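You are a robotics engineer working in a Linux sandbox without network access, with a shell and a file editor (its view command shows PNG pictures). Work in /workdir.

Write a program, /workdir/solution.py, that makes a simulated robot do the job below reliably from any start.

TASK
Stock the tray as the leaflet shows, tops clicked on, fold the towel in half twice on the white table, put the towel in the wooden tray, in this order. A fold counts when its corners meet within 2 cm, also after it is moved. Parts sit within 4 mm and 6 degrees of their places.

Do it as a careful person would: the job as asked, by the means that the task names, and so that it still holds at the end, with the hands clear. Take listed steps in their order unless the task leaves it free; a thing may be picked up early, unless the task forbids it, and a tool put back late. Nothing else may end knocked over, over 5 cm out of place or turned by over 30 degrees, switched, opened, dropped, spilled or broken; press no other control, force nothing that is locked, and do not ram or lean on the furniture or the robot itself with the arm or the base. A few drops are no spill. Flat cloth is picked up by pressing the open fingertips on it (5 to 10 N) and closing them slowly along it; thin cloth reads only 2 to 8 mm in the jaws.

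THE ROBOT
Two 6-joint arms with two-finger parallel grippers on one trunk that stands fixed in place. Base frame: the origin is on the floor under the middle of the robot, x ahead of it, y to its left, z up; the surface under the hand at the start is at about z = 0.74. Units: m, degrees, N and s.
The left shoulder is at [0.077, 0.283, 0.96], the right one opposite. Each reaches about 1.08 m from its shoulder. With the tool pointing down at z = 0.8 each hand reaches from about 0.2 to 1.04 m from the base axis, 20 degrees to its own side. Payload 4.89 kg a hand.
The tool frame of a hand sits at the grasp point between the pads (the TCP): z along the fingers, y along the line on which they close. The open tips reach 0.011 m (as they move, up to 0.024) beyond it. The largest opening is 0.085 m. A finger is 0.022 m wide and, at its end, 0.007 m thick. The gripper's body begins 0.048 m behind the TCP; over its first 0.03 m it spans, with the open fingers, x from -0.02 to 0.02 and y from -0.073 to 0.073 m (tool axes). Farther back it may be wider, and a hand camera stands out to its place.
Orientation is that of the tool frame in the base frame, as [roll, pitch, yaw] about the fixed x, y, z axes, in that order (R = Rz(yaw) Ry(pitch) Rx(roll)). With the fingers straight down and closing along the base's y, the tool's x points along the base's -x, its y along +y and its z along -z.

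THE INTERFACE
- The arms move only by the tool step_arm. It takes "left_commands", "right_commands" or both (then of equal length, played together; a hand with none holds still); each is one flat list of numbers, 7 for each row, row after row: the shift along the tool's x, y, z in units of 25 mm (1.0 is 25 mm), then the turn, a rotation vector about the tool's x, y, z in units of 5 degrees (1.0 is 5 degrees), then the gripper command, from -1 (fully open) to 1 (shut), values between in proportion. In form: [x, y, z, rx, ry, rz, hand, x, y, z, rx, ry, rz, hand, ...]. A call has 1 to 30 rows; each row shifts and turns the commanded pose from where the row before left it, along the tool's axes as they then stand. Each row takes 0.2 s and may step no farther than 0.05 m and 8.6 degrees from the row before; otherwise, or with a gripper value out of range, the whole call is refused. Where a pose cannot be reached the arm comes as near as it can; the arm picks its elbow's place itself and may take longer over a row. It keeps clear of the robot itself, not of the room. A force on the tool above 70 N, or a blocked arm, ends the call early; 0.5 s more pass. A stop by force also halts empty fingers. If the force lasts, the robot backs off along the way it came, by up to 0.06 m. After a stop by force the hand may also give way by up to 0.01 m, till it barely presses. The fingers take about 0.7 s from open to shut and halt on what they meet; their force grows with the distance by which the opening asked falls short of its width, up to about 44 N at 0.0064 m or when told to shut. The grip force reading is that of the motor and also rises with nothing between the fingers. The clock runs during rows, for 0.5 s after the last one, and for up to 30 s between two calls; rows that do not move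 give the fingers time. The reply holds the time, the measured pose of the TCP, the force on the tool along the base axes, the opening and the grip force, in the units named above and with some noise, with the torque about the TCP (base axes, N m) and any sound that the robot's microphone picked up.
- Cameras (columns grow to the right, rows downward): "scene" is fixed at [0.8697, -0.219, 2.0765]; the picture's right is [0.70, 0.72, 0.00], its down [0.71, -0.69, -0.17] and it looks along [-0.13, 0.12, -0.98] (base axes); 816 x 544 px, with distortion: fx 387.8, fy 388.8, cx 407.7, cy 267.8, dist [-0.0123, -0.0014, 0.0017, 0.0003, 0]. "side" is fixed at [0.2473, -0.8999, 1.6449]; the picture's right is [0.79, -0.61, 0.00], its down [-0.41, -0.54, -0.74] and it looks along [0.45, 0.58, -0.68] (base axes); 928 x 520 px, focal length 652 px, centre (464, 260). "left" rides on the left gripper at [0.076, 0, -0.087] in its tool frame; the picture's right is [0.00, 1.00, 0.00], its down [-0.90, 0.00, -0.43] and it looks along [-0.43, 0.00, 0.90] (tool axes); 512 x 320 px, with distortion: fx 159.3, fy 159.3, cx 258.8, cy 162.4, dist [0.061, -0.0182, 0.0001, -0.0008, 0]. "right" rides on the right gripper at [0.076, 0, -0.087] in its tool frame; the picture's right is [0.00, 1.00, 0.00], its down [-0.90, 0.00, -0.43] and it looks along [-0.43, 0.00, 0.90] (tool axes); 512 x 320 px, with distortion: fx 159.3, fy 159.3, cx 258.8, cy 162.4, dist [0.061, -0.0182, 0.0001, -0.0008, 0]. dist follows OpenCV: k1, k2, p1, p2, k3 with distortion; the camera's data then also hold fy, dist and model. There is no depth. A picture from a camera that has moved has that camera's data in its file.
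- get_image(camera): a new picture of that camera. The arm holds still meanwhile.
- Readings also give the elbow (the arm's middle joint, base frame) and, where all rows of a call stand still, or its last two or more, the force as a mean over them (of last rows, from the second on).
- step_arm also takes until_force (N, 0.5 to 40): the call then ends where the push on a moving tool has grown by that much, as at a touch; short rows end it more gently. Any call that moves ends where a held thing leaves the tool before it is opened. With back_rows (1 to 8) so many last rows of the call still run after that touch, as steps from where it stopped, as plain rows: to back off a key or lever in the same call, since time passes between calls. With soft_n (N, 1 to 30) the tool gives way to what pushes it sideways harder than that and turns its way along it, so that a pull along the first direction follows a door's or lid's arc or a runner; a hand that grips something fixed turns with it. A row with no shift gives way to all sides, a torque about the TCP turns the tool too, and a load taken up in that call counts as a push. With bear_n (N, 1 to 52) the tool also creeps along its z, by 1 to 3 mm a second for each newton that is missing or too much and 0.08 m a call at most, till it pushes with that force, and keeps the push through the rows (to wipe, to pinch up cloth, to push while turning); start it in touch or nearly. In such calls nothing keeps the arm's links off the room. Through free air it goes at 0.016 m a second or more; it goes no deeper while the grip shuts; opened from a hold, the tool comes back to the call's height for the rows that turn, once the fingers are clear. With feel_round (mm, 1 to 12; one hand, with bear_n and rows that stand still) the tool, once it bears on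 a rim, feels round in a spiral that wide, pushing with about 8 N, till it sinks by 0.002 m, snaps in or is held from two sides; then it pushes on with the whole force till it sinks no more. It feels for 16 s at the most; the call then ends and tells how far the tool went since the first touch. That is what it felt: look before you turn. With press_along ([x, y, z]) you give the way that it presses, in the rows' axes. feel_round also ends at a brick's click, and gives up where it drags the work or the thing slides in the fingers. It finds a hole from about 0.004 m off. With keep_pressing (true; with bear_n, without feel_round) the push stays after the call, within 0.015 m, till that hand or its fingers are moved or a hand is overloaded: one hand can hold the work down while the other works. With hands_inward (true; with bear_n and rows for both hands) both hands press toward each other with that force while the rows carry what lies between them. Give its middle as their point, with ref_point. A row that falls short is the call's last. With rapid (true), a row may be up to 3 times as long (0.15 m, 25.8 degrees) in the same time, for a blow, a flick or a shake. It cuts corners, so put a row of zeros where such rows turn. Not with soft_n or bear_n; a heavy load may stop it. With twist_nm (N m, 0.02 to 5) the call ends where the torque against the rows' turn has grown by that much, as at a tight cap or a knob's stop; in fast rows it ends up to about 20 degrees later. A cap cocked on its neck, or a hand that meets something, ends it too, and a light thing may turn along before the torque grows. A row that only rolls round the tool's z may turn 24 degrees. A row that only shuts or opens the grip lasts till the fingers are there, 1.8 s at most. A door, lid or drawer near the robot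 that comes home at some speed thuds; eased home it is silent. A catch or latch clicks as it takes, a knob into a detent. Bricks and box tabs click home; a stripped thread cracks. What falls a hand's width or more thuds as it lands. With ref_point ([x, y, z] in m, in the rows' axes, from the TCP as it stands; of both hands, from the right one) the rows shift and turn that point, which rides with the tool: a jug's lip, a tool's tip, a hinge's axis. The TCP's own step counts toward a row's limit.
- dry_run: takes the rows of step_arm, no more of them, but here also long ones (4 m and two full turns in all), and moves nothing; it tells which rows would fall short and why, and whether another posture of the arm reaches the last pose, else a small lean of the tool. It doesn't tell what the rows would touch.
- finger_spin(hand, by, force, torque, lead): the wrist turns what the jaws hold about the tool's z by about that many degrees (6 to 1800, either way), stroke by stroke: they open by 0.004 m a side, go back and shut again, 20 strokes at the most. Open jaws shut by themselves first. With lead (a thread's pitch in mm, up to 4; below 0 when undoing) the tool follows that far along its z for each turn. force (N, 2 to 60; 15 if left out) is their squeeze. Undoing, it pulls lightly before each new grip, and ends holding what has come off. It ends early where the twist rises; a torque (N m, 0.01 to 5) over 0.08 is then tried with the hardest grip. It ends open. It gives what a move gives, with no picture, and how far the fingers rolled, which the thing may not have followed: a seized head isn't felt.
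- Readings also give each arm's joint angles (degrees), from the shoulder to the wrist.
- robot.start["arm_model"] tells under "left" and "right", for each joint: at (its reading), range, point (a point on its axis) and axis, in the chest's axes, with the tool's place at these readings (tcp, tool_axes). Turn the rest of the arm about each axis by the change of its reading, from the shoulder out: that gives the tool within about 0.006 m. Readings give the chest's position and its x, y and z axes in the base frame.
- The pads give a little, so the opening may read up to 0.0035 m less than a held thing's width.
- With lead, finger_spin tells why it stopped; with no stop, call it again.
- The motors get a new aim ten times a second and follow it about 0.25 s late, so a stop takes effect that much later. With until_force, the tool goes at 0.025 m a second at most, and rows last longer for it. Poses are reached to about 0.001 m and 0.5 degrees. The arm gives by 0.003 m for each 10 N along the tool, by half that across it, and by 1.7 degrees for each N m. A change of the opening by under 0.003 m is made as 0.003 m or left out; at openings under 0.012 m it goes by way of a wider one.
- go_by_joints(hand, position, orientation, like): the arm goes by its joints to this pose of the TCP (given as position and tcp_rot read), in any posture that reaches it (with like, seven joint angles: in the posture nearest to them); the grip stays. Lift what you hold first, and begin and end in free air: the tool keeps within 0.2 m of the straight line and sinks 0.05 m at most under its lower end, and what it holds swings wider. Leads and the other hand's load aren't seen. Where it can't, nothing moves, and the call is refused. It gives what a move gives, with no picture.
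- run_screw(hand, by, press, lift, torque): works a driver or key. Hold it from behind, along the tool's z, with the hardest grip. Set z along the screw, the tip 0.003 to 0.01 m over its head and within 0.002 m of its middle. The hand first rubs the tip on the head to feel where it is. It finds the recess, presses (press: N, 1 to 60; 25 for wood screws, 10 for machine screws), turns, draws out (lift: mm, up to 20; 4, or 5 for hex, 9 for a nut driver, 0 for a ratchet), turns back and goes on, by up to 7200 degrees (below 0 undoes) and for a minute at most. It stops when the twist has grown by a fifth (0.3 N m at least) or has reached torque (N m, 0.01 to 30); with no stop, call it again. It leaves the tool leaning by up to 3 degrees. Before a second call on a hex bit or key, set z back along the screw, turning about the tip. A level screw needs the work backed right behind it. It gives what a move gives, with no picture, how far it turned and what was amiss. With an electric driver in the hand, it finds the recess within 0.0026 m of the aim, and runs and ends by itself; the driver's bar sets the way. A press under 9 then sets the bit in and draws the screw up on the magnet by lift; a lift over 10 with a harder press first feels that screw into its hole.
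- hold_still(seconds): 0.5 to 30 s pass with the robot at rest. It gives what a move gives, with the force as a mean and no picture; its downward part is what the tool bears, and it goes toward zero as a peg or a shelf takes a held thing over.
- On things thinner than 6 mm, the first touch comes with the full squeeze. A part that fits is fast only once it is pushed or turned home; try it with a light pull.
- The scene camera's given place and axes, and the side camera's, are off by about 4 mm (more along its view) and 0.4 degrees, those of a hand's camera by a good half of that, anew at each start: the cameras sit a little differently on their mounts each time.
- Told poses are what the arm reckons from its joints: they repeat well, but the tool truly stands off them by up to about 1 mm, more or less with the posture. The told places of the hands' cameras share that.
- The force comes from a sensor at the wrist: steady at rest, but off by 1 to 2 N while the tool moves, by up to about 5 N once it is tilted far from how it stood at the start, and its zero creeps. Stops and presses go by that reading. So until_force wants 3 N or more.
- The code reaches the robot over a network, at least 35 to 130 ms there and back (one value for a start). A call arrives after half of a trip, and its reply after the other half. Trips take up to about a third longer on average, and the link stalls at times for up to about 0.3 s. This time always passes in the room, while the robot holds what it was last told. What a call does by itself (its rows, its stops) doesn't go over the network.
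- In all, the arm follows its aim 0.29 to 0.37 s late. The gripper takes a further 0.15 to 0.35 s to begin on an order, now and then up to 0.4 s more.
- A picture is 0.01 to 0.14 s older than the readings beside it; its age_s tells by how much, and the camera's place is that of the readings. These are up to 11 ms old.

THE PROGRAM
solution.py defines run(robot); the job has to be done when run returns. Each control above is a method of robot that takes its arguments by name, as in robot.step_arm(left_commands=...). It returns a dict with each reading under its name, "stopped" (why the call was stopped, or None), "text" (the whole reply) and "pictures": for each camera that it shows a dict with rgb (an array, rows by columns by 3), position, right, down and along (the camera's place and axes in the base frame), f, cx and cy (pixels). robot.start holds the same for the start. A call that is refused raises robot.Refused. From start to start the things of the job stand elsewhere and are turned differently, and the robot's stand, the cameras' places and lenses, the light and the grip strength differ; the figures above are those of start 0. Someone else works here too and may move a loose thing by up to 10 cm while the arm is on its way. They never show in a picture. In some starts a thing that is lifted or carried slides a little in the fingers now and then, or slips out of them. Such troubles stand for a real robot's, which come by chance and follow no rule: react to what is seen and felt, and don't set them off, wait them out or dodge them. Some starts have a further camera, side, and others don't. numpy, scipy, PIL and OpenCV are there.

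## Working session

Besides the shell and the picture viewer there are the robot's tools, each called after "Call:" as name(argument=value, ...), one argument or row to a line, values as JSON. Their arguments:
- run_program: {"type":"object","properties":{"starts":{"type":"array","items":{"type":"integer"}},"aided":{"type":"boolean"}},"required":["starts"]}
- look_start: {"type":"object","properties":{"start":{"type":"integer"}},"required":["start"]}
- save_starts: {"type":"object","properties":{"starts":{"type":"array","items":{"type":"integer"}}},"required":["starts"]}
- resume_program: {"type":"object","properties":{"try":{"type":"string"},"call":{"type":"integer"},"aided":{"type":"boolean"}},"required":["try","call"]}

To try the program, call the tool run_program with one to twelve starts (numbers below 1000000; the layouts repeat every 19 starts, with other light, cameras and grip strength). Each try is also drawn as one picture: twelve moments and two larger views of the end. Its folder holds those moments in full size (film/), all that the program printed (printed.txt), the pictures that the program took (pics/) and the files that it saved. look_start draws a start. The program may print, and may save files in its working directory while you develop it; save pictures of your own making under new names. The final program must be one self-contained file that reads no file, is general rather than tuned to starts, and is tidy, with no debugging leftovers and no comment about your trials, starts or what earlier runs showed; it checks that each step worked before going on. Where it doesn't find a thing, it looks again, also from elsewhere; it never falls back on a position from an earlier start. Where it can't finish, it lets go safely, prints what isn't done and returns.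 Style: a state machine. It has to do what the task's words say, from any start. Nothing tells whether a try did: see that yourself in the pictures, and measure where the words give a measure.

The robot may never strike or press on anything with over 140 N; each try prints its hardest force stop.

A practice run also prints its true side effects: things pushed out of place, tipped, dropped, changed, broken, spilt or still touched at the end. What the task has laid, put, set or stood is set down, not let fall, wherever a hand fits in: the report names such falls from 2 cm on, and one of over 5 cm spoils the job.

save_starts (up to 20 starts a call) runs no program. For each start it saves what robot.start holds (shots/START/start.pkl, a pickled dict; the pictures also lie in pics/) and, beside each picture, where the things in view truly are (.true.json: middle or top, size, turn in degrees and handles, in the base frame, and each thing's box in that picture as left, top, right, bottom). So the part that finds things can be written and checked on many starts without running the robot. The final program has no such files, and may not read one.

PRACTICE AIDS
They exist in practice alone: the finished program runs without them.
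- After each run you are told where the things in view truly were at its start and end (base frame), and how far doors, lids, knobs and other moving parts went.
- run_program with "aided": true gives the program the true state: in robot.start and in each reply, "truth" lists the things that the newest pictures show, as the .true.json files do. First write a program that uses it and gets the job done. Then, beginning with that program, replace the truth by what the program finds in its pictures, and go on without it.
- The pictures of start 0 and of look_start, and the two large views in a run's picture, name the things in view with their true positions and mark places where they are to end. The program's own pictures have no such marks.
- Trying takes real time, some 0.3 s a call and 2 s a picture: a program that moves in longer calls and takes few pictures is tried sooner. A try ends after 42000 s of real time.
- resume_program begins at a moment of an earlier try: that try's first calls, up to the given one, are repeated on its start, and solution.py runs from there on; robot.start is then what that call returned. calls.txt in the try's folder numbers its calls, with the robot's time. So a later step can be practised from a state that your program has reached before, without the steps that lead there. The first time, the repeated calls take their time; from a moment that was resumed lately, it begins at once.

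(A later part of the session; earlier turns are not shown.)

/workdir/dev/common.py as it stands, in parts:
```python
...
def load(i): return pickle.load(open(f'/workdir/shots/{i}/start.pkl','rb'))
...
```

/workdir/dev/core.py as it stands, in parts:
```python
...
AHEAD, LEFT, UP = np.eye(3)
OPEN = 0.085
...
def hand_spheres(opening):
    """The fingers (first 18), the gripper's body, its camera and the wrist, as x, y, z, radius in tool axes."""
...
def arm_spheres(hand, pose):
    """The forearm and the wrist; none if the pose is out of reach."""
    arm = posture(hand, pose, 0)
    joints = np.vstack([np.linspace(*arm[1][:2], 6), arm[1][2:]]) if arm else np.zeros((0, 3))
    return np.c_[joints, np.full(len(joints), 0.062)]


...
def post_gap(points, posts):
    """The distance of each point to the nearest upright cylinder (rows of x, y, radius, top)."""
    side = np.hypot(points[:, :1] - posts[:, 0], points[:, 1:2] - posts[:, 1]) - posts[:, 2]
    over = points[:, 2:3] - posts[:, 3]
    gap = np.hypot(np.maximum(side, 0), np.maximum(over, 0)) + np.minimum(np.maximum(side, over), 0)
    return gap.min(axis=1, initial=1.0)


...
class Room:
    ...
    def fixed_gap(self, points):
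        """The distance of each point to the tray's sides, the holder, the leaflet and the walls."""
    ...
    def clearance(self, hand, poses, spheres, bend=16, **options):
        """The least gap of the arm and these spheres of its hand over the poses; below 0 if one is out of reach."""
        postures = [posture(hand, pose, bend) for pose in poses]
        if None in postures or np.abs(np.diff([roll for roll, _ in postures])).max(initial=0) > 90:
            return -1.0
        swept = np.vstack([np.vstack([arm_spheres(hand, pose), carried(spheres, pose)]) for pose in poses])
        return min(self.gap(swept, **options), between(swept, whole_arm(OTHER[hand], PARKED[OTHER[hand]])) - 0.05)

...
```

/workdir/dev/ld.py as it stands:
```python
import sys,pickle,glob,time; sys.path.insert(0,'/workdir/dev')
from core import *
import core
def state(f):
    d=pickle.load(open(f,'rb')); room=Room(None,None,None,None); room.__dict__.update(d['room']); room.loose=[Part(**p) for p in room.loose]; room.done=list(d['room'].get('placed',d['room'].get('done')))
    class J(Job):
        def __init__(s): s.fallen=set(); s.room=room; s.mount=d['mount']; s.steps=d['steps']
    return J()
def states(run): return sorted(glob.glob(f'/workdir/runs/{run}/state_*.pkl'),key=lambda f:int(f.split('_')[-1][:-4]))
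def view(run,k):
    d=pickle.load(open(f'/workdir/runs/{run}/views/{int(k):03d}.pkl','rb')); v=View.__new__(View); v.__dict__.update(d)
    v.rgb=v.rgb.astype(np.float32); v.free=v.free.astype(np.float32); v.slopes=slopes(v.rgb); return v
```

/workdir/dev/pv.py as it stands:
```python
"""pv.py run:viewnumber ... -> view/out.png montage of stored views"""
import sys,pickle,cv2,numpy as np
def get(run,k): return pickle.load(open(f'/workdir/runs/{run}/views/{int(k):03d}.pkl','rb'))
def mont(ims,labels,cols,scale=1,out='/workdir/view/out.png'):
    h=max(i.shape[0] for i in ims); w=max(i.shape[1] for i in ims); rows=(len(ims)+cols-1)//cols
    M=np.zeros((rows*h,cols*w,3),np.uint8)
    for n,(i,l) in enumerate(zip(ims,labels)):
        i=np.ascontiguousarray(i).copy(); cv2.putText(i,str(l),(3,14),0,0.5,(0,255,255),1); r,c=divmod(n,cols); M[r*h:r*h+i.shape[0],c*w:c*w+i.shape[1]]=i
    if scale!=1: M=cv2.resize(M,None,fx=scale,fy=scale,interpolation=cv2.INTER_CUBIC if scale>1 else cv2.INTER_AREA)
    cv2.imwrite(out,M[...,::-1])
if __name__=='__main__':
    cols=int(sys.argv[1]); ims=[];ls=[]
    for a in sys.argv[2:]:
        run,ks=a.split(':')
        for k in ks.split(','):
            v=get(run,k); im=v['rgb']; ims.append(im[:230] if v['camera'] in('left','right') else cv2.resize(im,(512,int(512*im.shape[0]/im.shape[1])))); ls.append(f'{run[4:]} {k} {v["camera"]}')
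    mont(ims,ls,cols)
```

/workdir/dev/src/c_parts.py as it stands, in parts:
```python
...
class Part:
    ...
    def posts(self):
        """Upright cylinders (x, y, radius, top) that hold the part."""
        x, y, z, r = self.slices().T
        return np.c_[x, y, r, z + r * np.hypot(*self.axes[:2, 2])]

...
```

```bash
cd /workdir && rng(){ awk -F'|c' -v A=$2 -v B=$3 '{split($2,a,"]"); if (a[1]>=A && a[1]<=B) print}' runs/$1/log.txt | cut -c1-230; }; rng 013_start17 422 434; echo; rng 013_start2 353 359; python dev/pv.py 3 013_start17:99,100,101
```

```text
[2272|872|c422]     step_arm 6  R [805.1, 128.8, 1087.6] F[3.0, -0.6, -0.2] w85.2 ['the right forearm leant on something, up to 32 N', 'hardest press of base, trunk or arm so far: 50 N']
[2347|874|c423]     step_arm 6  R [805.2, 128.7, 1087.5] F[2.8, -0.8, -0.2] w2.0 ['hardest press of base, trunk or arm so far: 50 N']
[2348|886|c424]     view 99 scene
[2348|886|c424]   TRUE [[386,59,539],[332,70,763],[335,16,432],[429,76,331]] L:c1[30, 7, -22] R:c3[16, 0, -8]
[2348|886|c424] STATE lay_diagonal []
[2375|886|c425]     step_arm 22  L [484.7, 322.5, 1164.9] F[0.3, -0.2, -0.5] w1.6 R [485.6, -69.3, 1165.7] F[0.0, -0.6, -0.8] w2.0 ['hardest press of base, trunk or arm so far: 50 N']
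[2394|891|c426]     step_arm 20 {'until_force': 3} L [484.3, 385.4, 1164.8] F[-0.4, -2.2, -0.6] w1.6 R [484.8, -131.3, 1164.4] F[-0.2, 0.0, -0.9] w2.0 ['hardest press of base, trunk or arm so far: 50 N']
[2397|896|c427]     step_arm 1  L [484.3, 383.5, 1164.7] F[-0.2, -1.5, -0.3] w1.6 R [485.2, -128.9, 1164.2] F[0.0, -0.3, -1.0] w2.0 ['hardest press of base, trunk or arm so far: 50 N']
[2397|896|c427]   stretch 502
[2409|896|c428]     step_arm 12  L [349.4, 382.6, 1065.3] F[-0.3, -1.7, -0.1] w1.6 R [349.8, -129.4, 1064.5] F[0.1, 0.0, -0.6] w2.0 ['hardest press of base, trunk or arm so far: 50 N']
[2438|900|c429]     step_arm 30  L [669.6, 382.6, 853.9] F[-0.3, -2.3, -0.2] w1.6 R [670.6, -128.0, 855.1] F[-0.5, -0.1, -0.6] w2.0 ['hardest press of base, trunk or arm so far: 50 N']
[2440|906|c430]     view 100 scene
[2440|906|c430]   TRUE [[142,151,1],[271,341,105],[191,12,1],[275,-204,96]] L:c1[29, 7, -22] R:c3[17, 0, -8]
[2440|906|c430] STATE take_flap []
[2441|906|c431]     view 101 left
[2441|906|c431] TROUBLE in take_flap the towel is not where it should be
[2441|906|c431] TROUBLE in take_flap the towel is not where it should be
[2441|906|c431] STATE regroup []
[2448|906|c432]     step_arm 1  R [670.5, -127.9, 855.2] F[-0.6, -1.1, -0.2] w40.0 ['hardest press of base, trunk or arm so far: 50 N']
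[2456|908|c433]     step_arm 4  L [670.0, 383.6, 950.4] F[-0.2, -0.4, -1.0] w1.6 R [670.2, -128.3, 950.6] F[-0.2, -1.6, -0.8] w40.0 ['hardest press of base, trunk or arm so far: 50 N']
[2456|910|c433] STATE hang []
[2485|910|c434]     step_arm 26  L [729.5, 127.4, 1529.9] F[-1.2, 1.1, -1.0] w1.6 R [602.8, 20.6, 1187.1] F[3.7, 0.5, 0.9] w85.2 ['hardest press of base, trunk or arm so far: 50 N']

[1661|756|c353]     step_arm 21  L [585.1, 273.0, 1165.5] F[-0.6, -0.7, 0.2] w2.1 R [585.2, -118.5, 1163.7] F[0.2, 1.0, -1.0] w1.2 
[1678|761|c354]     step_arm 20 {'until_force': 3} L [584.3, 336.9, 1166.0] F[-1.0, -1.9, 1.1] w2.3 R [584.2, -181.9, 1164.0] F[0.3, 2.1, -1.2] w1.6 
[1681|765|c355]     step_arm 1  L [584.5, 335.2, 1165.9] F[-1.0, -1.6, 1.1] w2.1 R [584.2, -180.2, 1163.8] F[0.4, 2.0, -1.2] w1.6 
[1681|766|c355]   stretch 505
[1692|766|c356]     step_arm 12  L [450.7, 334.9, 1064.6] F[-0.3, -2.0, 0.7] w2.1 R [450.6, -180.0, 1064.4] F[0.7, 2.2, -0.9] w1.6 
[1716|770|c357]     step_arm 30  L [771.9, 334.8, 855.6] F[-1.3, -2.1, 0.9] w2.1 R [771.8, -179.5, 854.7] F[0.2, 1.8, -1.5] w1.6 
[1717|776|c358]     view 70 scene
[1717|776|c358]   TRUE [[225,-28,1],[296,-194,148],[136,148,1],[274,333,119]] L:c3[18, 0, -32] R:c1[-14, -2, -57]
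[1717|776|c358] STATE take_flap []
[1718|776|c359]     view 71 left
[1718|776|c359] TROUBLE in take_flap the towel is not where it should be
[1718|776|c359] TROUBLE in take_flap the towel is not where it should be
[1718|776|c359] STATE regroup []
```

View /workdir/view/out.png

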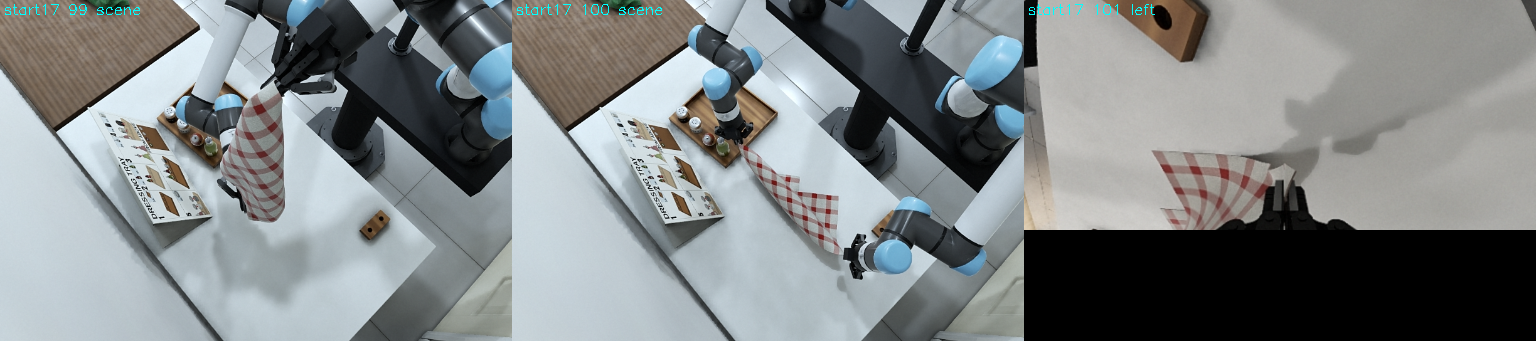

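```bash
cd /workdir && for s in 0 1 2 3 6 7 8 10 12 13 16 17; do echo == $s; grep -E "leant|stopped in|struck|bump|rub" runs/013_start$s/log.txt | grep -v "until_force" | cut -c1-210; done; cat dev/src/a_geometry.py
```

```text
== 0
[522|450|c223]     step_arm 28  R [554.7, -174.9, 793.3] F[-0.3, 0.0, -0.7] w29.3 ['stopped in row 6 (right hand): the held thing left the tool; the commanded pose is now the measured one']
[522|452|c223] TROUBLE in fit a hand did not get where it should (stopped in row 6 (right hand): the held thing left the tool; the commanded pose is now the measured one)
[2674|1006|c482]     step_arm 7  R [761.9, 14.0, 1056.1] F[-1.1, 2.8, 4.9] w84.7 ['the right forearm leant on something, up to 8 N']
[2682|1009|c483]     step_arm 6  R [763.6, 13.6, 1113.3] F[-0.8, 3.1, 5.2] w84.7 ['the right forearm leant on something, up to 8 N']
[2827|1043|c493]     step_arm 30  L [668.1, 332.9, 1265.5] F[-0.6, -0.6, -0.1] w2.0 ['stopped in row 22 (right hand): the held thing left the tool; the commanded pose is now the measured one']
== 1
[559|485|c218]     step_arm 25  R [733.0, -346.0, 803.0] F[-0.3, 0.3, 0.1] w5.5 ['stopped in row 18 (right hand): the held thing left the tool; the commanded pose is now the measured one']
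[559|490|c218] TROUBLE in fit a hand did not get where it should (stopped in row 18 (right hand): the held thing left the tool; the commanded pose is now the measured one)
[2676|1095|c491]     step_arm 30  L [709.9, 412.8, 1304.3] F[-0.6, -0.4, -0.4] w1.6 ['stopped in row 25 (right hand): the held thing left the tool; the commanded pose is now the measured one']
== 2
[1574|739|c349]     step_arm 9  R [828.5, 150.3, 1029.2] F[2.3, 0.6, -3.3] w85.1 ['the right forearm leant on something, up to 7 N']
[2743|1024|c470]     step_arm 30  L [720.9, 300.4, 1180.5] F[-1.4, -0.6, -0.1] w2.1 ['stopped in row 18 (right hand): the held thing left the tool; the commanded pose is now the measured one']
== 3
[2718|1025|c456]     step_arm 30  L [706.0, 283.3, 1168.6] F[-0.4, -1.6, -0.2] w0.0 ['stopped in row 17 (left hand): the held thing left the tool; the commanded pose is now the measured one']
== 6
[2556|959|c451]     step_arm 30  L [729.3, 372.3, 1222.9] F[0.5, 0.9, 1.6] w0.4 ['stopped in row 21 (left hand): the held thing left the tool; the commanded pose is now the measured one']
== 7
[341|301|c147]     step_arm 30  R [725.7, -255.7, 804.7] F[-0.5, 0.4, 1.7] w0.0 ['stopped in row 13 (right hand): the held thing left the tool; the commanded pose is now the measured one']
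[341|304|c147] TROUBLE in fit a hand did not get where it should (stopped in row 13 (right hand): the held thing left the tool; the commanded pose is now the measured one)
[1091|875|c410]     step_arm 2  R [876.6, -464.8, 847.7] F[-0.1, -1.0, 1.1] w0.0 ['stops so far: 1, the hardest at 70 N', 'stopped in row 2 (right hand): the force on the tool passed its limit at 70 N (the read
== 8
[1605|726|c345]     step_arm 7  R [751.0, 49.2, 1047.4] F[5.0, -2.9, -0.8] w85.2 ['the right forearm leant on something, up to 4 N']
[1611|729|c346]     step_arm 6  R [752.5, 49.4, 1104.2] F[5.1, -2.6, -1.0] w85.2 ['the right forearm leant on something, up to 5 N']
[1774|770|c367]     step_arm 7  R [772.8, 57.2, 1041.5] F[5.0, -2.8, -0.5] w85.2 ['the right forearm leant on something, up to 8 N']
[1780|772|c368]     step_arm 6  R [773.7, 58.3, 1099.6] F[4.9, -2.7, -0.9] w85.2 ['the right forearm leant on something, up to 5 N']
[2705|1019|c466]     step_arm 30  L [668.6, 386.0, 1148.1] F[0.0, -0.1, -0.1] w0.7 ['stopped in row 16 (left hand): the held thing left the tool; the commanded pose is now the measured one']
== 10
[2715|1001|c428]     step_arm 30  L [718.1, 331.1, 1205.1] F[-1.1, 1.4, -0.2] w0.0 ['stopped in row 19 (left hand): the held thing left the tool; the commanded pose is now the measured one']
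== 12
[562|479|c218]     step_arm 30  R [581.5, -427.9, 785.8] F[-0.4, 0.2, -1.2] w0.0 ['stopped in row 20 (right hand): the held thing left the tool; the commanded pose is now the measured one']
[562|484|c218] TROUBLE in fit a hand did not get where it should (stopped in row 20 (right hand): the held thing left the tool; the commanded pose is now the measured one)
[2746|1043|c487]     step_arm 13  L [628.9, 114.6, 1210.1] F[2.6, 2.3, 3.9] w85.3 R [722.3, 8.5, 1427.4] F[-3.1, -1.2, -9.1] w1.7 ['stops so far: 1, the hardest at 87 N', 'stopped in row 9 (right hand): the for
[2781|1051|c496]     step_arm 11  L [672.2, 124.0, 1128.1] F[5.3, -3.3, 16.1] w86.3 ['stops so far: 2, the hardest at 88 N', 'stopped in row 3 (right hand): the force on the tool passed its limit at 88 N (the r
[4122|1380|c644]     step_arm 30  L [703.2, 285.4, 1215.0] F[-0.4, 1.0, -1.0] w0.8 ['stops so far: 2, the hardest at 88 N', 'stopped in row 20 (left hand): the held thing left the tool; the commanded pose is no
== 13
[472|391|c183]     step_arm 5 {'bear_n': 8, 'feel_round': 4} R [771.0, -465.0, 797.7] F[-0.5, 0.3, 1.9] w41.5 ['the right tool went since the first touch: [0.0001, -0.0002, -0.0171]', 'stopped in row 5 (right h
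[2912|1045|c466]     step_arm 30  L [724.3, 321.4, 1158.7] F[0.3, 0.2, -0.1] w0.3 ['stopped in row 17 (left hand): the held thing left the tool; the commanded pose is now the measured one']
== 16
[3818|1319|c577]     step_arm 30  L [706.0, 428.6, 1174.9] F[1.2, 1.0, 0.3] w0.0 ['stopped in row 18 (left hand): the held thing left the tool; the commanded pose is now the measured one']
== 17
[561|471|c225]     step_arm 30  L [722.9, 318.9, 779.5] F[0.4, -0.7, 0.3] w0.0 ['stopped in row 6 (left hand): the held thing left the tool; the commanded pose is now the measured one']
[561|473|c225] TROUBLE in hand_over a hand did not get where it should (stopped in row 6 (left hand): the held thing left the tool; the commanded pose is now the measured one)
[2259|870|c421]     step_arm 7  R [804.2, 125.6, 1043.9] F[2.9, -0.4, -0.2] w85.2 ['the right forearm leant on something, up to 60 N', 'hardest press of base, trunk or arm so far: 50 N']
[2272|872|c422]     step_arm 6  R [805.1, 128.8, 1087.6] F[3.0, -0.6, -0.2] w85.2 ['the right forearm leant on something, up to 32 N', 'hardest press of base, trunk or arm so far: 50 N']
[2533|922|c443]     step_arm 7  R [801.6, 134.4, 1036.4] F[3.2, -0.7, -0.2] w85.2 ['the right forearm leant on something, up to 7 N', 'hardest press of base, trunk or arm so far: 50 N']
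[2544|924|c444]     step_arm 6  R [801.8, 135.2, 1092.4] F[3.1, -0.5, -0.6] w85.2 ['the right forearm leant on something, up to 7 N', 'hardest press of base, trunk or arm so far: 50 N']
[2784|977|c466]     step_arm 6  R [810.5, 136.4, 1094.0] F[2.2, -1.5, -1.2] w85.2 ['the right forearm leant on something, up to 4 N', 'hardest press of base, trunk or arm so far: 50 N']
[2928|1011|c476]     step_arm 30  L [669.6, 380.0, 1188.1] F[-0.6, -0.8, -1.3] w1.6 ['hardest press of base, trunk or arm so far: 50 N', 'stopped in row 18 (right hand): the held thing left the tool; the comman
import copy
import re
from collections import Counter
from dataclasses import dataclass
from itertools import product

import cv2
import numpy as np
from scipy.ndimage import gaussian_filter1d
from scipy.optimize import least_squares
from scipy.sparse import coo_matrix, csgraph
from scipy.spatial import cKDTree
from scipy.spatial.transform import Rotation, Slerp

HANDS = ("left", "right")
SIDE = {"left": 1.0, "right": -1.0}
OTHER = {"left": "right", "right": "left"}
AHEAD, LEFT, UP = np.eye(3)
OPEN = 0.085
CAMERA = np.array([0.076, 0.0, -0.087])
CAMERA_AXES = np.array([[0.0, 1.0, 0.0], [-0.902, 0.0, -0.431], [-0.431, 0.0, 0.902]])
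MOUNT_SPREAD = np.array([0.003, 0.003, 0.006, 0.005, 0.005, 0.005])

TABLE, TABLE_Z = np.array([0.70, 1.20]), 0.74
TRAY, TRAY_TOP, TRAY_FLOOR = np.array([0.28, 0.284]), 0.766, 0.746
WELLS = np.array([[0.102, 0.066 * k, 0.0] for k in (1.5, 0.5, -0.5, -1.5)])
HOLLOW, HOLLOW_MIDDLE = np.array([0.198, 0.27]), np.array([-0.034, 0.0, 0.0])
HOLDER = np.array([0.10, 0.044])


class Trouble(Exception):
    """A step did not turn out as it should."""


# ---------------------------------------------------------------- geometry

def unit(v):
    v = np.asarray(v, float)
    return v / (np.linalg.norm(v, axis=-1, keepdims=True) + 1e-12)


def heading(deg):
    return np.array([np.cos(np.radians(deg)), np.sin(np.radians(deg)), 0.0])


def bearing(v):
    return np.degrees(np.arctan2(v[1], v[0]))


def turn(axis, deg):
    return Rotation.from_rotvec(unit(axis) * np.radians(deg)).as_matrix()


def tool(yaw=0.0, pitch=0.0):
    """Fingers down and closing along y, swung forward by pitch, then turned by yaw."""
    return turn(UP, yaw) @ turn([0, 1, 0], -pitch) @ np.diag([-1.0, 1.0, -1.0])


def at(xy, z):
    return np.array([xy[0], xy[1], z], float)


def apart(a, b):
    """The level distance between two points."""
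    return float(np.hypot(a[0] - b[0], a[1] - b[1]))


def raised(pose, by):
    return pose[0] + by * UP, pose[1]


def angle_between(a, b):
    return np.degrees(np.arccos(np.clip((np.sum(a * b) - 1) / 2, -1, 1)))


def frame(axis):
    """A rotation whose z is the given axis."""
    z = unit(axis)
    x = unit(np.cross([0, 1, 0] if abs(z[1]) < 0.9 else [1, 0, 0], z))
    return np.c_[x, np.cross(z, x), z]


def circle(count):
    a = np.linspace(0, 2 * np.pi, count, endpoint=False)
    return np.c_[np.cos(a), np.sin(a), 0 * a]


def square(reach, step):
    a = np.arange(-reach, reach + step / 2, step)
    return np.stack(np.meshgrid(a, a, [0.0]), -1).reshape(-1, 3)


def ramp(value, low, high):
    return np.clip((value - low) / (high - low), 0, 1)


def effort(a, b):
    """The number of full-speed rows between two poses."""
    return max(np.linalg.norm(b[0] - a[0]) / 0.048, angle_between(a[1], b[1]) / 8.3)


def length(poses):
    return sum(effort(a, b) for a, b in zip(poses, poses[1:]))


def sweep(poses, count):
    """count poses, evenly spaced in effort, from just after the first pose to the last."""
    marks = np.cumsum([0.0] + [effort(a, b) + 1e-6 for a, b in zip(poses, poses[1:])])
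    ts = np.minimum(np.linspace(0, marks[-1], count + 1)[1:], marks[-1])
    places = np.array([np.interp(ts, marks, column) for column in np.array([p for p, _ in poses]).T]).T
    return list(zip(places, Slerp(marks, Rotation.from_matrix([R for _, R in poses]))(ts).as_matrix()))


# ---------------------------------------------------------------- the arms

def azimuth(hand, p):
    """The direction in which the arm lies when its hand hangs over p."""
    d = np.array(p[:2]) - [0.06, 0.42 * SIDE[hand]]
    return bearing(d) + SIDE[hand] * np.degrees(np.arcsin(0.134 / max(np.linalg.norm(d), 0.2)))


def posture(hand, pose, bend=16, fold=148):
    """The wrist's roll and the places of the elbow and the wrist joints; None if the pose is out of easy reach."""
    (p, R), side = pose, SIDE[hand]
    base, flange = np.array([0.06, 0.42 * side, 0.96]), p - 0.242 * R[:, 2]
    out = heading(azimuth(hand, flange))
    across = np.array([-out[1], out[0], 0.0])
    if apart(flange, base) < 0.2 or abs(R[:, 2] @ across) > 0.95:
        return None
    link = unit(np.cross(R[:, 2], across))
    wrist = flange - 0.1 * link
    x, z = (wrist - base) @ out, wrist[2] - base[2]
    elbow = np.arccos(np.clip((x * x + z * z - 0.425 ** 2 - 0.392 ** 2) / (2 * 0.425 * 0.392), -1, 1))
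    shoulder = np.arctan2(x, z) - np.arctan2(0.392 * np.sin(elbow), 0.425 + 0.392 * np.cos(elbow))
    nod = np.degrees(shoulder + elbow + np.arctan2(link[2], link @ out))
    roll = np.degrees(np.arctan2(R[:, 1] @ link, -R[:, 0] @ link))
    if not (bend < np.degrees(elbow) < fold and shoulder > -0.6 and -50 < nod < 255 and abs(roll) < 173 - bend / 2):
        return None
    return roll, np.array([base + 0.425 * (np.sin(shoulder) * out + np.cos(shoulder) * UP),
                           wrist + 0.127 * side * across, wrist, flange])


def leaning(hand, p, yaw=None):
    """The pose at p with the fingers down, or leaning outward just enough to be reached."""
    out = azimuth(hand, p)
    for lean in range(0, 91, 3):
        pose = np.array(p, float), turn(heading(out - 90), lean) @ tool(out if yaw is None else yaw)
        if posture(hand, pose, 26):
            break
    return pose


def within(hand, pose):
    """The pose, drawn in or pushed out just enough to be reached."""
    out = heading(azimuth(hand, pose[0]))
    shifted = [(pose[0] + d * out, pose[1]) for d in sorted(np.arange(-20, 11) / 100, key=abs)]
    return next((pose for pose in shifted if posture(hand, pose, 14)), pose)


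def tip_reach(opening):
    """How far the fingertips stand beyond the tool's origin."""
    return 0.025 - 0.014 * (opening / OPEN) ** 2.4


def hand_spheres(opening):
    """The fingers (first 18), the gripper's body, its camera and the wrist, as x, y, z, radius in tool axes."""
    tip, half = tip_reach(opening), opening / 2
    finger = [(x, half + 0.004, tip - d, 0.0045) for x in (-0.0075, 0, 0.0075) for d in (0.0045, 0.012)]
    finger += [(x, half + 0.006, tip - 0.022, 0.007) for x in (-0.005, 0.005)] + [(0, half + 0.009, tip - 0.035, 0.011)]
    knuckle = [(0, half + 0.014, tip - 0.049, 0.014), (0, 0.032 + 0.5 * half, -0.052, 0.02), (0, 0.045, -0.075, 0.022)]
    body = [(0, 0, -0.068, 0.021), (0, 0, -0.105, 0.042), (0, 0, -0.15, 0.045), (0, 0, -0.2, 0.05),
            (0.082, 0, -0.098, 0.028), (0.05, 0, -0.12, 0.015), (-0.048, 0, -0.13, 0.022)]
    return np.array([(x, s * y, z, r) for x, y, z, r in finger + knuckle for s in (-1, 1)] + body)


def carried(spheres, pose):
    return np.c_[spheres[:, :3] @ pose[1].T + pose[0], spheres[:, 3]]


def arm_spheres(hand, pose):
    """The forearm and the wrist; none if the pose is out of reach."""
    arm = posture(hand, pose, 0)
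    joints = np.vstack([np.linspace(*arm[1][:2], 6), arm[1][2:]]) if arm else np.zeros((0, 3))
    return np.c_[joints, np.full(len(joints), 0.062)]


def whole_arm(hand, pose):
    return np.vstack([arm_spheres(hand, pose), carried(hand_spheres(OPEN)[18:], pose)])


def between(a, b):
    """The least gap between two sets of spheres."""
    return (np.linalg.norm(a[:, None, :3] - b[:, :3], axis=-1) - a[:, 3:] - b[:, 3]).min(initial=1.0)


class Rig:
    """Moves the hands through poses given in the base frame."""

    def __init__(self, robot):
        self.robot, self.reply = robot, robot.start
        self.opening = {hand: OPEN if self.width(hand) > 0.08 else 0.0 for hand in HANDS}
        self.clicks = 0

    def pose(self, hand):
        R = Rotation.from_euler("xyz", self.reply[hand + "_tcp_rot"], degrees=True).as_matrix()
        return np.array(self.reply[hand + "_position"], float), R

    def width(self, hand):
        return self.reply[hand + "_width"]

    def listen(self, reply):
        self.clicks += bool(re.search("heard.*(click|snap)", reply["text"]))
        return reply

    def play(self, paths, openings=None, **options):
        """Runs one pose a row for each hand in paths. Returns why it was stopped, or None."""
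        rows, widths = {}, {}
        for hand, path in paths.items():
            widths[hand] = np.broadcast_to((openings or {}).get(hand, self.opening[hand]), len(path))
            rows[hand] = [[*R0.T @ (p - p0) / 0.025, *Rotation.from_matrix(R0.T @ R).as_rotvec(degrees=True) / 5,
                           np.clip(1 - 2 * w / OPEN, -1, 1)]
                          for (p0, R0), (p, R), w in zip([self.pose(hand)] + path, path, widths[hand])]
            self.opening[hand] = float(widths[hand][-1])
        for k in range(0, max(map(len, rows.values())), 30):
            commands = {hand + "_commands": np.ravel(r[k:k + 30]).tolist() for hand, r in rows.items()}
            self.reply = self.listen(self.robot.step_arm(**commands, **options))
            if self.reply["stopped"]:
                break
        return self.reply["stopped"]

    def move(self, goals, pace=1.0, openings=None, rest=0, **options):
        """goals: for each hand the poses to pass through. pace: the share of the top speed."""
        ways = {hand: [self.pose(hand)] + list(poses) for hand, poses in goals.items()}
        count = int(max(map(length, ways.values())) / pace) + 1
        return self.play({hand: sweep(way, count) + way[-1:] * rest for hand, way in ways.items()}, openings, **options)

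    def go(self, hand, *poses, opening=None, **options):
        return self.move({hand: poses}, openings=None if opening is None else {hand: opening}, **options)

    def shift(self, hand, by, **options):
        p, R = self.pose(hand)
        return self.go(hand, (p + by, R), **options)

    def settle(self, hands, rows=3):
        return self.play({hand: [self.pose(hand)] * rows for hand in hands})

    def grip(self, hand, opening, rows=1, **options):
        widths = np.linspace(min(self.width(hand), OPEN), opening, rows + 1)[1:]
        return self.play({hand: [self.pose(hand)] * rows}, {hand: widths}, **options)

    def press(self, hand, force, seconds, **options):
        """Bears straight down with this force."""
        pose = self.pose(hand)
        return self.play({hand: [pose] * round(seconds / 0.2)}, bear_n=force, press_along=(-pose[1][2]).tolist(), **options)

    def picture(self, camera):
        return self.listen(self.robot.get_image(camera=camera))["pictures"][camera]
```

```bash
cd /workdir && cat dev/src/d_room.py
```

```text
# ---------------------------------------------------------------- keeping clear of things

PARKED = {"left": (np.array([0.36, 0.42, 1.15]), tool(10)), "right": (np.array([0.36, -0.5, 1.15]), tool(-20))}
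SEAT = {"pourer": 0.09, "top": 0.051}       # the height of its foot over that of its bearer
STRAY, SPOUT, PLUG = 0.1, 0.0065, 0.014


@dataclass
class Grasp:
    pose: tuple
    width: float        # what the jaws read once they hold the part
    opening: float      # their opening on the way there


def box_gap(points, place, size, top):
    d = np.abs((points - at(place, TABLE_Z)) @ turn(UP, place[2])) - [*size / 2, top - TABLE_Z]
    return np.linalg.norm(np.maximum(d, 0), axis=-1) + np.minimum(d.max(axis=-1), 0)


def post_gap(points, posts):
    """The distance of each point to the nearest upright cylinder (rows of x, y, radius, top)."""
    side = np.hypot(points[:, :1] - posts[:, 0], points[:, 1:2] - posts[:, 1]) - posts[:, 2]
    over = points[:, 2:3] - posts[:, 3]
    gap = np.hypot(np.maximum(side, 0), np.maximum(over, 0)) + np.minimum(np.maximum(side, over), 0)
    return gap.min(axis=1, initial=1.0)


def halfway(start, goal):
    """The orientation halfway between two poses, by the short way round and by the long one."""
    half = sweep([start, goal], 2)[0][1]
    return half, turn(UP, 180) @ half


class Room:
    """What is known to stand where, and the poses and ways that keep clear of it."""

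    def __init__(self, table, tray, holder, leaflet):
        self.table, self.tray, self.holder, self.leaflet = table, tray, holder, leaflet
        self.loose, self.done, self.towel = [], [], np.zeros((0, 4))

    def well(self, k, z=TRAY_FLOOR):
        return at(self.tray, z) + turn(UP, self.tray[2]) @ WELLS[k]

    def seated(self, step):
        """The part of a step as it stands in its place."""
        name, well = step
        return Part(name, self.well(well) + SEAT.get(name, 0) * UP, np.eye(3))

    def posts(self, target=None, towel=True, wary=0.0):
        """The posts of all parts but the target, and of the towel. wary: how far loose parts may have strayed."""
        loose = [part.posts() + [0, 0, wary, 0] for part in self.loose if part is not target]
        return np.vstack(loose + [self.seated(step).posts() for step in self.done] + [self.towel[:len(self.towel) * towel]])

    def in_hollow(self, points):
        """How far each point lies inside the walls of the tray's compartment."""
        local = (points - at(self.tray, 0)) @ turn(UP, self.tray[2]) - HOLLOW_MIDDLE
        return (HOLLOW / 2 - np.abs(local[..., :2])).min(axis=-1)

    def floor(self, points):
        return np.where(self.in_hollow(points) > 0, TRAY_FLOOR, TABLE_Z)

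    def ground(self, xy):
        return at(xy, self.floor(at(xy, 0)))

    def fixed_gap(self, points):
        """The distance of each point to the tray's sides, the holder, the leaflet and the walls."""
        back, across, up = ((points - at(self.leaflet, TABLE_Z)) @ turn(UP, self.leaflet[2])).T
        sides, inside = np.c_[0.485 * up - 0.875 * (back + 0.1), np.abs(across) - 0.215, up - 0.27], self.in_hollow(points)
        tray = np.where(inside > 0, np.hypot(inside, np.maximum(points[:, 2] - TRAY_TOP, 0)), box_gap(points, self.tray, TRAY, TRAY_TOP))
        return np.min([tray, box_gap(points, self.holder, HOLDER, TABLE_Z + 0.02),
                       np.linalg.norm(np.maximum(sides, 0), axis=1) + np.minimum(sides.max(axis=1), 0),
                       self.table[0] + 0.35 - points[:, 0], self.table[1] + 0.68 - points[:, 1]], axis=0)

    def free_gap(self, points):
        """The distance of each point to all that stands or lies on the table, and to the table's edges."""
        return np.min([self.fixed_gap(points), post_gap(points, self.posts()), (TABLE / 2 - np.abs(points[:, :2] - self.table)).min(axis=1)], axis=0)

    def gap(self, spheres, **options):
        """The least distance of these spheres to anything."""
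        gaps = np.minimum(self.fixed_gap(spheres[:, :3]), post_gap(spheres[:, :3], self.posts(**options))) - spheres[:, 3]
        return min(gaps.min(), 10 * (spheres[:, 2] - spheres[:, 3] - self.floor(spheres[:, :3])).min())

    def clearance(self, hand, poses, spheres, bend=16, **options):
        """The least gap of the arm and these spheres of its hand over the poses; below 0 if one is out of reach."""
        postures = [posture(hand, pose, bend) for pose in poses]
        if None in postures or np.abs(np.diff([roll for roll, _ in postures])).max(initial=0) > 90:
            return -1.0
        swept = np.vstack([np.vstack([arm_spheres(hand, pose), carried(spheres, pose)]) for pose in poses])
        return min(self.gap(swept, **options), between(swept, whole_arm(OTHER[hand], PARKED[OTHER[hand]])) - 0.05)

    def way(self, hand, start, goal, spheres):
        """Poses that lead from start to goal over whatever is in the way."""
        tried = []
        for rise, half in product(np.arange(0, 0.36, 0.02), halfway(start, goal)):
            a, b = (within(hand, (at(p, max(p[2], min(start[0][2], goal[0][2]) + rise)), R)) for p, R in (start, goal))
            way = [a, within(hand, ((a[0] + b[0]) / 2, half)), b]
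            gap = self.clearance(hand, sweep(way, int(2 * length(way)) + 2), spheres, 6, wary=STRAY)
            if gap > 0.012:
                return way + [goal]
            tried.append((gap, way + [goal]))
        gap, way = max(tried, key=lambda t: t[0])
        if gap < -0.02:
            raise Trouble(f"no clear way for the {hand} hand")
        return way

    def toll(self, hand, chart):
        """How unwelcome each cell is to a load: for what it would be lifted over, near the table's edges, and where the arm is ill at ease."""
        points, posts = chart.points(TABLE_Z + 0.01).reshape(-1, 3), self.posts()
        side = np.hypot(points[:, :1] - posts[:, 0], points[:, 1:2] - posts[:, 1]) - posts[:, 2]
        lift = (ramp(side - np.maximum(posts[:, 3] - 0.8, 0), 0.055, 0.04) * (posts[:, 3] - TABLE_Z)).max(axis=1, initial=0)
        lift += 0.026 * ramp(self.fixed_gap(points), 0.055, 0.04) + 0.25 * ramp(self.fixed_gap(points + 0.15 * UP), 0.1, 0.07)
        inside = (TABLE / 2 - np.abs(points[:, :2] - self.table)).min(axis=1)
        reach = np.linalg.norm(points[:, :2] - [0.06, 0.42 * SIDE[hand]], axis=1)
        awkward = 40 * ramp(reach, 0.88, 0.92) + 30 * ramp(points[:, 1] - self.table[1], 0.47, 0.56)
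        return (1 + 200 * lift) * (1 + 2 * ramp(inside, 0.17, 0.06)) + 150 * ramp(inside, 0.052, 0.025) + awkward

    def skimming(self, hand, pose, spheres, margin):
        """The least height at which a pose keeps this margin, with the load a little above the ground; inf if there is none."""
        p, R = pose
        least = self.floor(p) + 0.01 - (spheres[:, :3] @ R[2] - spheres[:, 3]).min()
        margin = min(margin, abs(self.clearance(hand, [(at(p, least + 0.12), R)], spheres, 6)) / 2)
        return next((z for z in least + np.arange(0, 0.25, 0.005) if self.clearance(hand, [(at(p, z), R)], spheres, 6) > margin), np.inf)

    def low_way(self, hand, start, goal, spheres):
        """The way for a load: low over the table, and round things rather than over them."""
        chart = Chart(self.table - TABLE / 2, self.table + TABLE / 2, 0.01)
        places = chart.route(self.toll(hand, chart), start[0], goal[0])
        for half in halfway(start, goal):
            turns = Slerp([0, 0.5, 1], Rotation.from_matrix([start[1], half, goal[1]]))(np.linspace(0, 1, len(places))).as_matrix()
            level = [(at(xy, 0), R) for xy, R in zip(places, turns)]
            level = level[:1] + sweep(level, int(3 * length(level)) + 2)
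            z = np.array([self.skimming(hand, pose, spheres, min(0.002 + 0.25 * apart(pose[0], start[0]), 0.012)) for pose in level])
            z[[0, -1]] = np.maximum(z[[0, -1]], [start[0][2], goal[0][2]])
            if np.isfinite(z).all():
                steps = np.abs(np.arange(len(z)) - np.arange(len(z))[:, None])
                way = [raised(pose, height) for pose, height in zip(level, (z - 0.02 * np.maximum(steps - 1, 0)).max(axis=1))]
                if self.clearance(hand, way, spheres, 6) > 0:
                    return way + [goal]
        return self.way(hand, start, goal, spheres)

    def lookout(self, hand, point, like, opening, distance=0.125):
        """A pose near the orientation like whose camera sees the point from as straight above as may be."""
        out, spheres, options = azimuth(hand, point), hand_spheres(opening), []
        for R in [like] + [turn(heading(out - 90), lean) @ tool(out + yaw) for lean in (0, 15, 30, 45) for yaw in range(-150, 151, 30)]:
            for slant in (0, 12, 24, 36, 48):
                sight = turn(heading(out - 90), slant) @ -UP
                across, down, along = CAMERA_AXES @ R.T @ sight
                if abs(across) < 0.7 * along and -0.65 * along < down < -0.1 * along:
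                    options += [(2 * slant + 0.2 * angle_between(R, like) + 400 * more, (point - (distance + more) * sight - R @ CAMERA, R))
                                for more in (0, 0.02, 0.04, 0.06, 0.08, 0.1, 0.14)]
        for _, pose in sorted(options, key=lambda o: o[0]):
            if self.clearance(hand, [pose], spheres, 22, wary=STRAY) > 0.014:
                return pose
        raise Trouble(f"no place for the {hand} hand to look from")

    def grasp(self, hand, part, options):
        """Of the options (cost, pose, width), the grasp with the best mix of cost and room; None if none is safe."""
        for play in (0.018, 0.01, 0.007):
            scored = []
            for cost, pose, width in options:
                spheres = hand_spheres(width + play)
                gap = self.clearance(hand, [pose, raised(pose, 0.1)], spheres, target=part, towel=False)
                body = carried(spheres[18:], pose)
                if gap > 0.002 and (post_gap(body[:, :3], part.posts()) - body[:, 3]).min() > 0.003:
                    cloth = (post_gap(carried(spheres, pose)[:, :3], self.towel) - spheres[:, 3]).min()
                    scored.append((cost + 4000 * max(0.015 - gap, 0) + 1500 * max(0.01 - cloth, 0), Grasp(pose, width, width + play)))
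            if scored:
                return min(scored, key=lambda s: s[0])[1]
        return None

    def plain_grasp(self, hand, part, like, pitches=(0, 12, -12, 25, -25, 38, 50)):
        """A grasp across the part, with as little lean as may be."""
        kind, floor = part.kind, self.floor(part.middle())
        yaws = bearing(part.axes[:, 2]) + np.array([0, 180]) if part.lying else np.arange(0, 360, 15)
        if part.name == "pourer":
            holds = [(cost, part.point(along), kind.tips, width)
                     for cost, along, width in ((0, 0.0165, kind.width), (20, 0.009, kind.width), (30, -0.003, PLUG), (40, 0.035, SPOUT))]
        else:
            holds = [(0, part.point(0.035), 0.008, kind.width) if part.lying else (0, part.foot, kind.tips, kind.width)]
        options = [(cost + abs(pitch), pinching(point, floor + tips, yaw, pitch, width), width)
                   for cost, point, tips, width in holds for yaw in yaws for pitch in pitches]
        return self.grasp(hand, part, [(cost + 0.1 * angle_between(pose[1], like), pose, width) for cost, pose, width in options])

    def final_grasp(self, part):
        """The grasp with which the right hand can fit the part; None if there is none."""
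        if not part.lying:
            return self.plain_grasp("right", part, tool(70), [0]) if part.upright else None
        along, tips, width = (0.035, 0.0015, SPOUT) if part.name == "pourer" else (0.038, 0.007, part.kind.width)
        pose = pinching(part.point(along), self.floor(part.middle()) + tips, bearing(part.axes[:, 2]), -45, width)
        return self.grasp("right", part, [(0, pose, width)])


def pinching(point, tips, yaw, pitch, width):
    """The pose whose fingertips end at height tips, their lower corner at the point if they lean."""
    R = tool(yaw, pitch)
    corner = 0.008 * np.clip(pitch / 30, -1, 1)
    drop = abs((0.011 * np.sign(pitch) - corner) * np.sin(np.radians(pitch)))
    return at(point, tips + drop) - R @ [corner, 0, tip_reach(width)], R
```

```bash
cd /workdir && cat > /tmp/t.py <<'E'
import sys; sys.path.insert(0,'/workdir/dev')
from ld import *
np.set_printoptions(precision=3,suppress=True,linewidth=150)
for run,k in (('013_start17',99),('013_start2',69),('013_start8',69)):
    J=state(states(run)[-1]); v=view(run,k); p,R=v.poses['right']; print(run,p,R[:,2],R[:,0])
    for dz in (0,-.058):
        pose=(p+dz*UP,R); S=arm_spheres('right',pose); print(S[4:]); print(post_gap(S[:,:3],J.room.posts())-.062, J.room.fixed_gap(S[:,:3])-.062, J.room.clearance('right',[pose],hand_spheres(OPEN)))
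    print(J.room.posts()[-30:][J.room.posts()[-30:,3]>.86])
E
python /tmp/t.py; grep -n "def posts" -A12 dev/src/c_parts.py; python - <<'E'
import pickle
d=pickle.load(open('/workdir/shots/17/start.pkl','rb')); import pprint; pprint.pprint(d['arm_model']['right'],width=200)
E
```

```text
013_start17 [0.805 0.129 1.087] [ 0.533  0.846 -0.005] [-0.004 -0.004 -1.   ]
[[ 0.652 -0.219  1.029  0.062]
 [ 0.715 -0.197  0.989  0.062]
 [ 0.676 -0.076  0.989  0.062]
 [ 0.676 -0.076  1.089  0.062]]
[0.345 0.272 0.203 0.138 0.08  0.049 0.108 0.181] [0.364 0.324 0.292 0.245 0.201 0.149 0.181 0.257] 0.04877562152437373
[[ 0.655 -0.218  0.977  0.062]
 [ 0.715 -0.197  0.931  0.062]
 [ 0.676 -0.076  0.931  0.062]
 [ 0.676 -0.076  1.031  0.062]]
[0.31  0.236 0.163 0.093 0.028 0.001 0.082 0.136] [0.333 0.289 0.251 0.198 0.149 0.103 0.129 0.22 ] 0.0008614338487980266
[[ 0.671 -0.282  0.003  0.872]
 [ 0.671 -0.282  0.002  0.884]
 [ 0.671 -0.282  0.002  0.888]]
013_start2 [0.829 0.15  1.088] [0.363 0.932 0.   ] [ 0.002 -0.001 -1.   ]
[[ 0.708 -0.219  1.017  0.062]
 [ 0.777 -0.197  0.988  0.062]
 [ 0.741 -0.076  0.988  0.062]
 [ 0.741 -0.076  1.088  0.062]]
[0.358 0.285 0.213 0.145 0.088 0.058 0.153 0.214] [0.32  0.278 0.249 0.219 0.189 0.156 0.204 0.267] 0.05800405601985305
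[[ 0.71  -0.219  0.964  0.062]
 [ 0.777 -0.197  0.93   0.062]
 [ 0.741 -0.076  0.93   0.062]
 [ 0.741 -0.076  1.03   0.062]]
[0.331 0.256 0.181 0.109 0.046 0.017 0.134 0.176] [0.287 0.242 0.208 0.172 0.137 0.104 0.158 0.23 ] 0.016825281929431307
[[ 0.772 -0.332  0.003  0.872]
 [ 0.772 -0.332  0.002  0.884]
 [ 0.772 -0.332  0.002  0.888]]
013_start8 [0.752 0.049 1.104] [ 0.576  0.817 -0.003] [-0.001 -0.003 -1.   ]
[[ 0.585 -0.287  1.056  0.062]
 [ 0.642 -0.272  1.005  0.062]
 [ 0.613 -0.148  1.005  0.062]
 [ 0.613 -0.148  1.105  0.062]]
[0.429 0.352 0.275 0.199 0.125 0.058 0.083 0.171] [0.436 0.38  0.331 0.291 0.232 0.177 0.178 0.278] 0.05809121771258324
[[ 0.59  -0.286  1.003  0.062]
 [ 0.642 -0.272  0.947  0.062]
 [ 0.613 -0.148  0.947  0.062]
 [ 0.613 -0.148  1.047  0.062]]
[0.389 0.311 0.233 0.155 0.078 0.003 0.042 0.119] [0.404 0.345 0.292 0.247 0.179 0.119 0.12  0.22 ] 0.002989060367814003
[[ 0.671 -0.281  0.003  0.872]
 [ 0.671 -0.281  0.002  0.884]
 [ 0.671 -0.281  0.002  0.888]]
110:    def posts(self):
111-        """Upright cylinders (x, y, radius, top) that hold the part."""
112-        x, y, z, r = self.slices().T
113-        return np.c_[x, y, r, z + r * np.hypot(*self.axes[:2, 2])]
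114-
115-    def spheres(self):
116-        """Small spheres on the part's skin."""
117-        rim = circle(6) @ self.axes.T
118-        return np.vstack([np.c_[s[:3] + max(s[3] - 0.004, 0) * rim, np.full(6, 0.004)] for s in self.slices()])
119-
120-
121-def resting(name, ground, fallen=False, step=10):
122-    """The poses (foot, axes) in which such a part may rest over a point of the ground; fallen: also on its side or head."""
{'at': [24.13, 17.05, 0.0, 86.34, 103.44, 90.02, 24.11],
 'axis': [[0.0, 0.0, 1.0], [-0.4088, 0.9126, 0.0], [0.0, 0.0, 0.0], [-0.4088, 0.9126, 0.0], [0.4088, -0.9126, 0.0], [-0.9126, -0.4088, -0.0007], [0.0007, 0.0, -1.0]],
 'point': [[0.06, -0.42, 0.0], [0.0036, -0.2941, 0.0], [0.0036, -0.2941, 0.0], [0.1709, -0.3627, 0.4063], [0.5189, -0.2068, 0.3155], [0.467, -0.0909, 0.3155], [0.5583, -0.05, 0.2156]],
 'range': [[-170.0, 170.0], [-95.0, 112.0], [0.0, 0.0], [2.0, 164.0], [-66.0, 273.0], [-170.0, 170.0], [-175.0, 175.0]],
 'slides': [False, False, False, False, False, False, False],
 'tcp': [0.5584, -0.05, 0.0735],
 'tool_axes': [[-1.0, -0.0003, -0.0007], [-0.0003, 1.0, 0.0], [0.0007, 0.0, -1.0]]}
```

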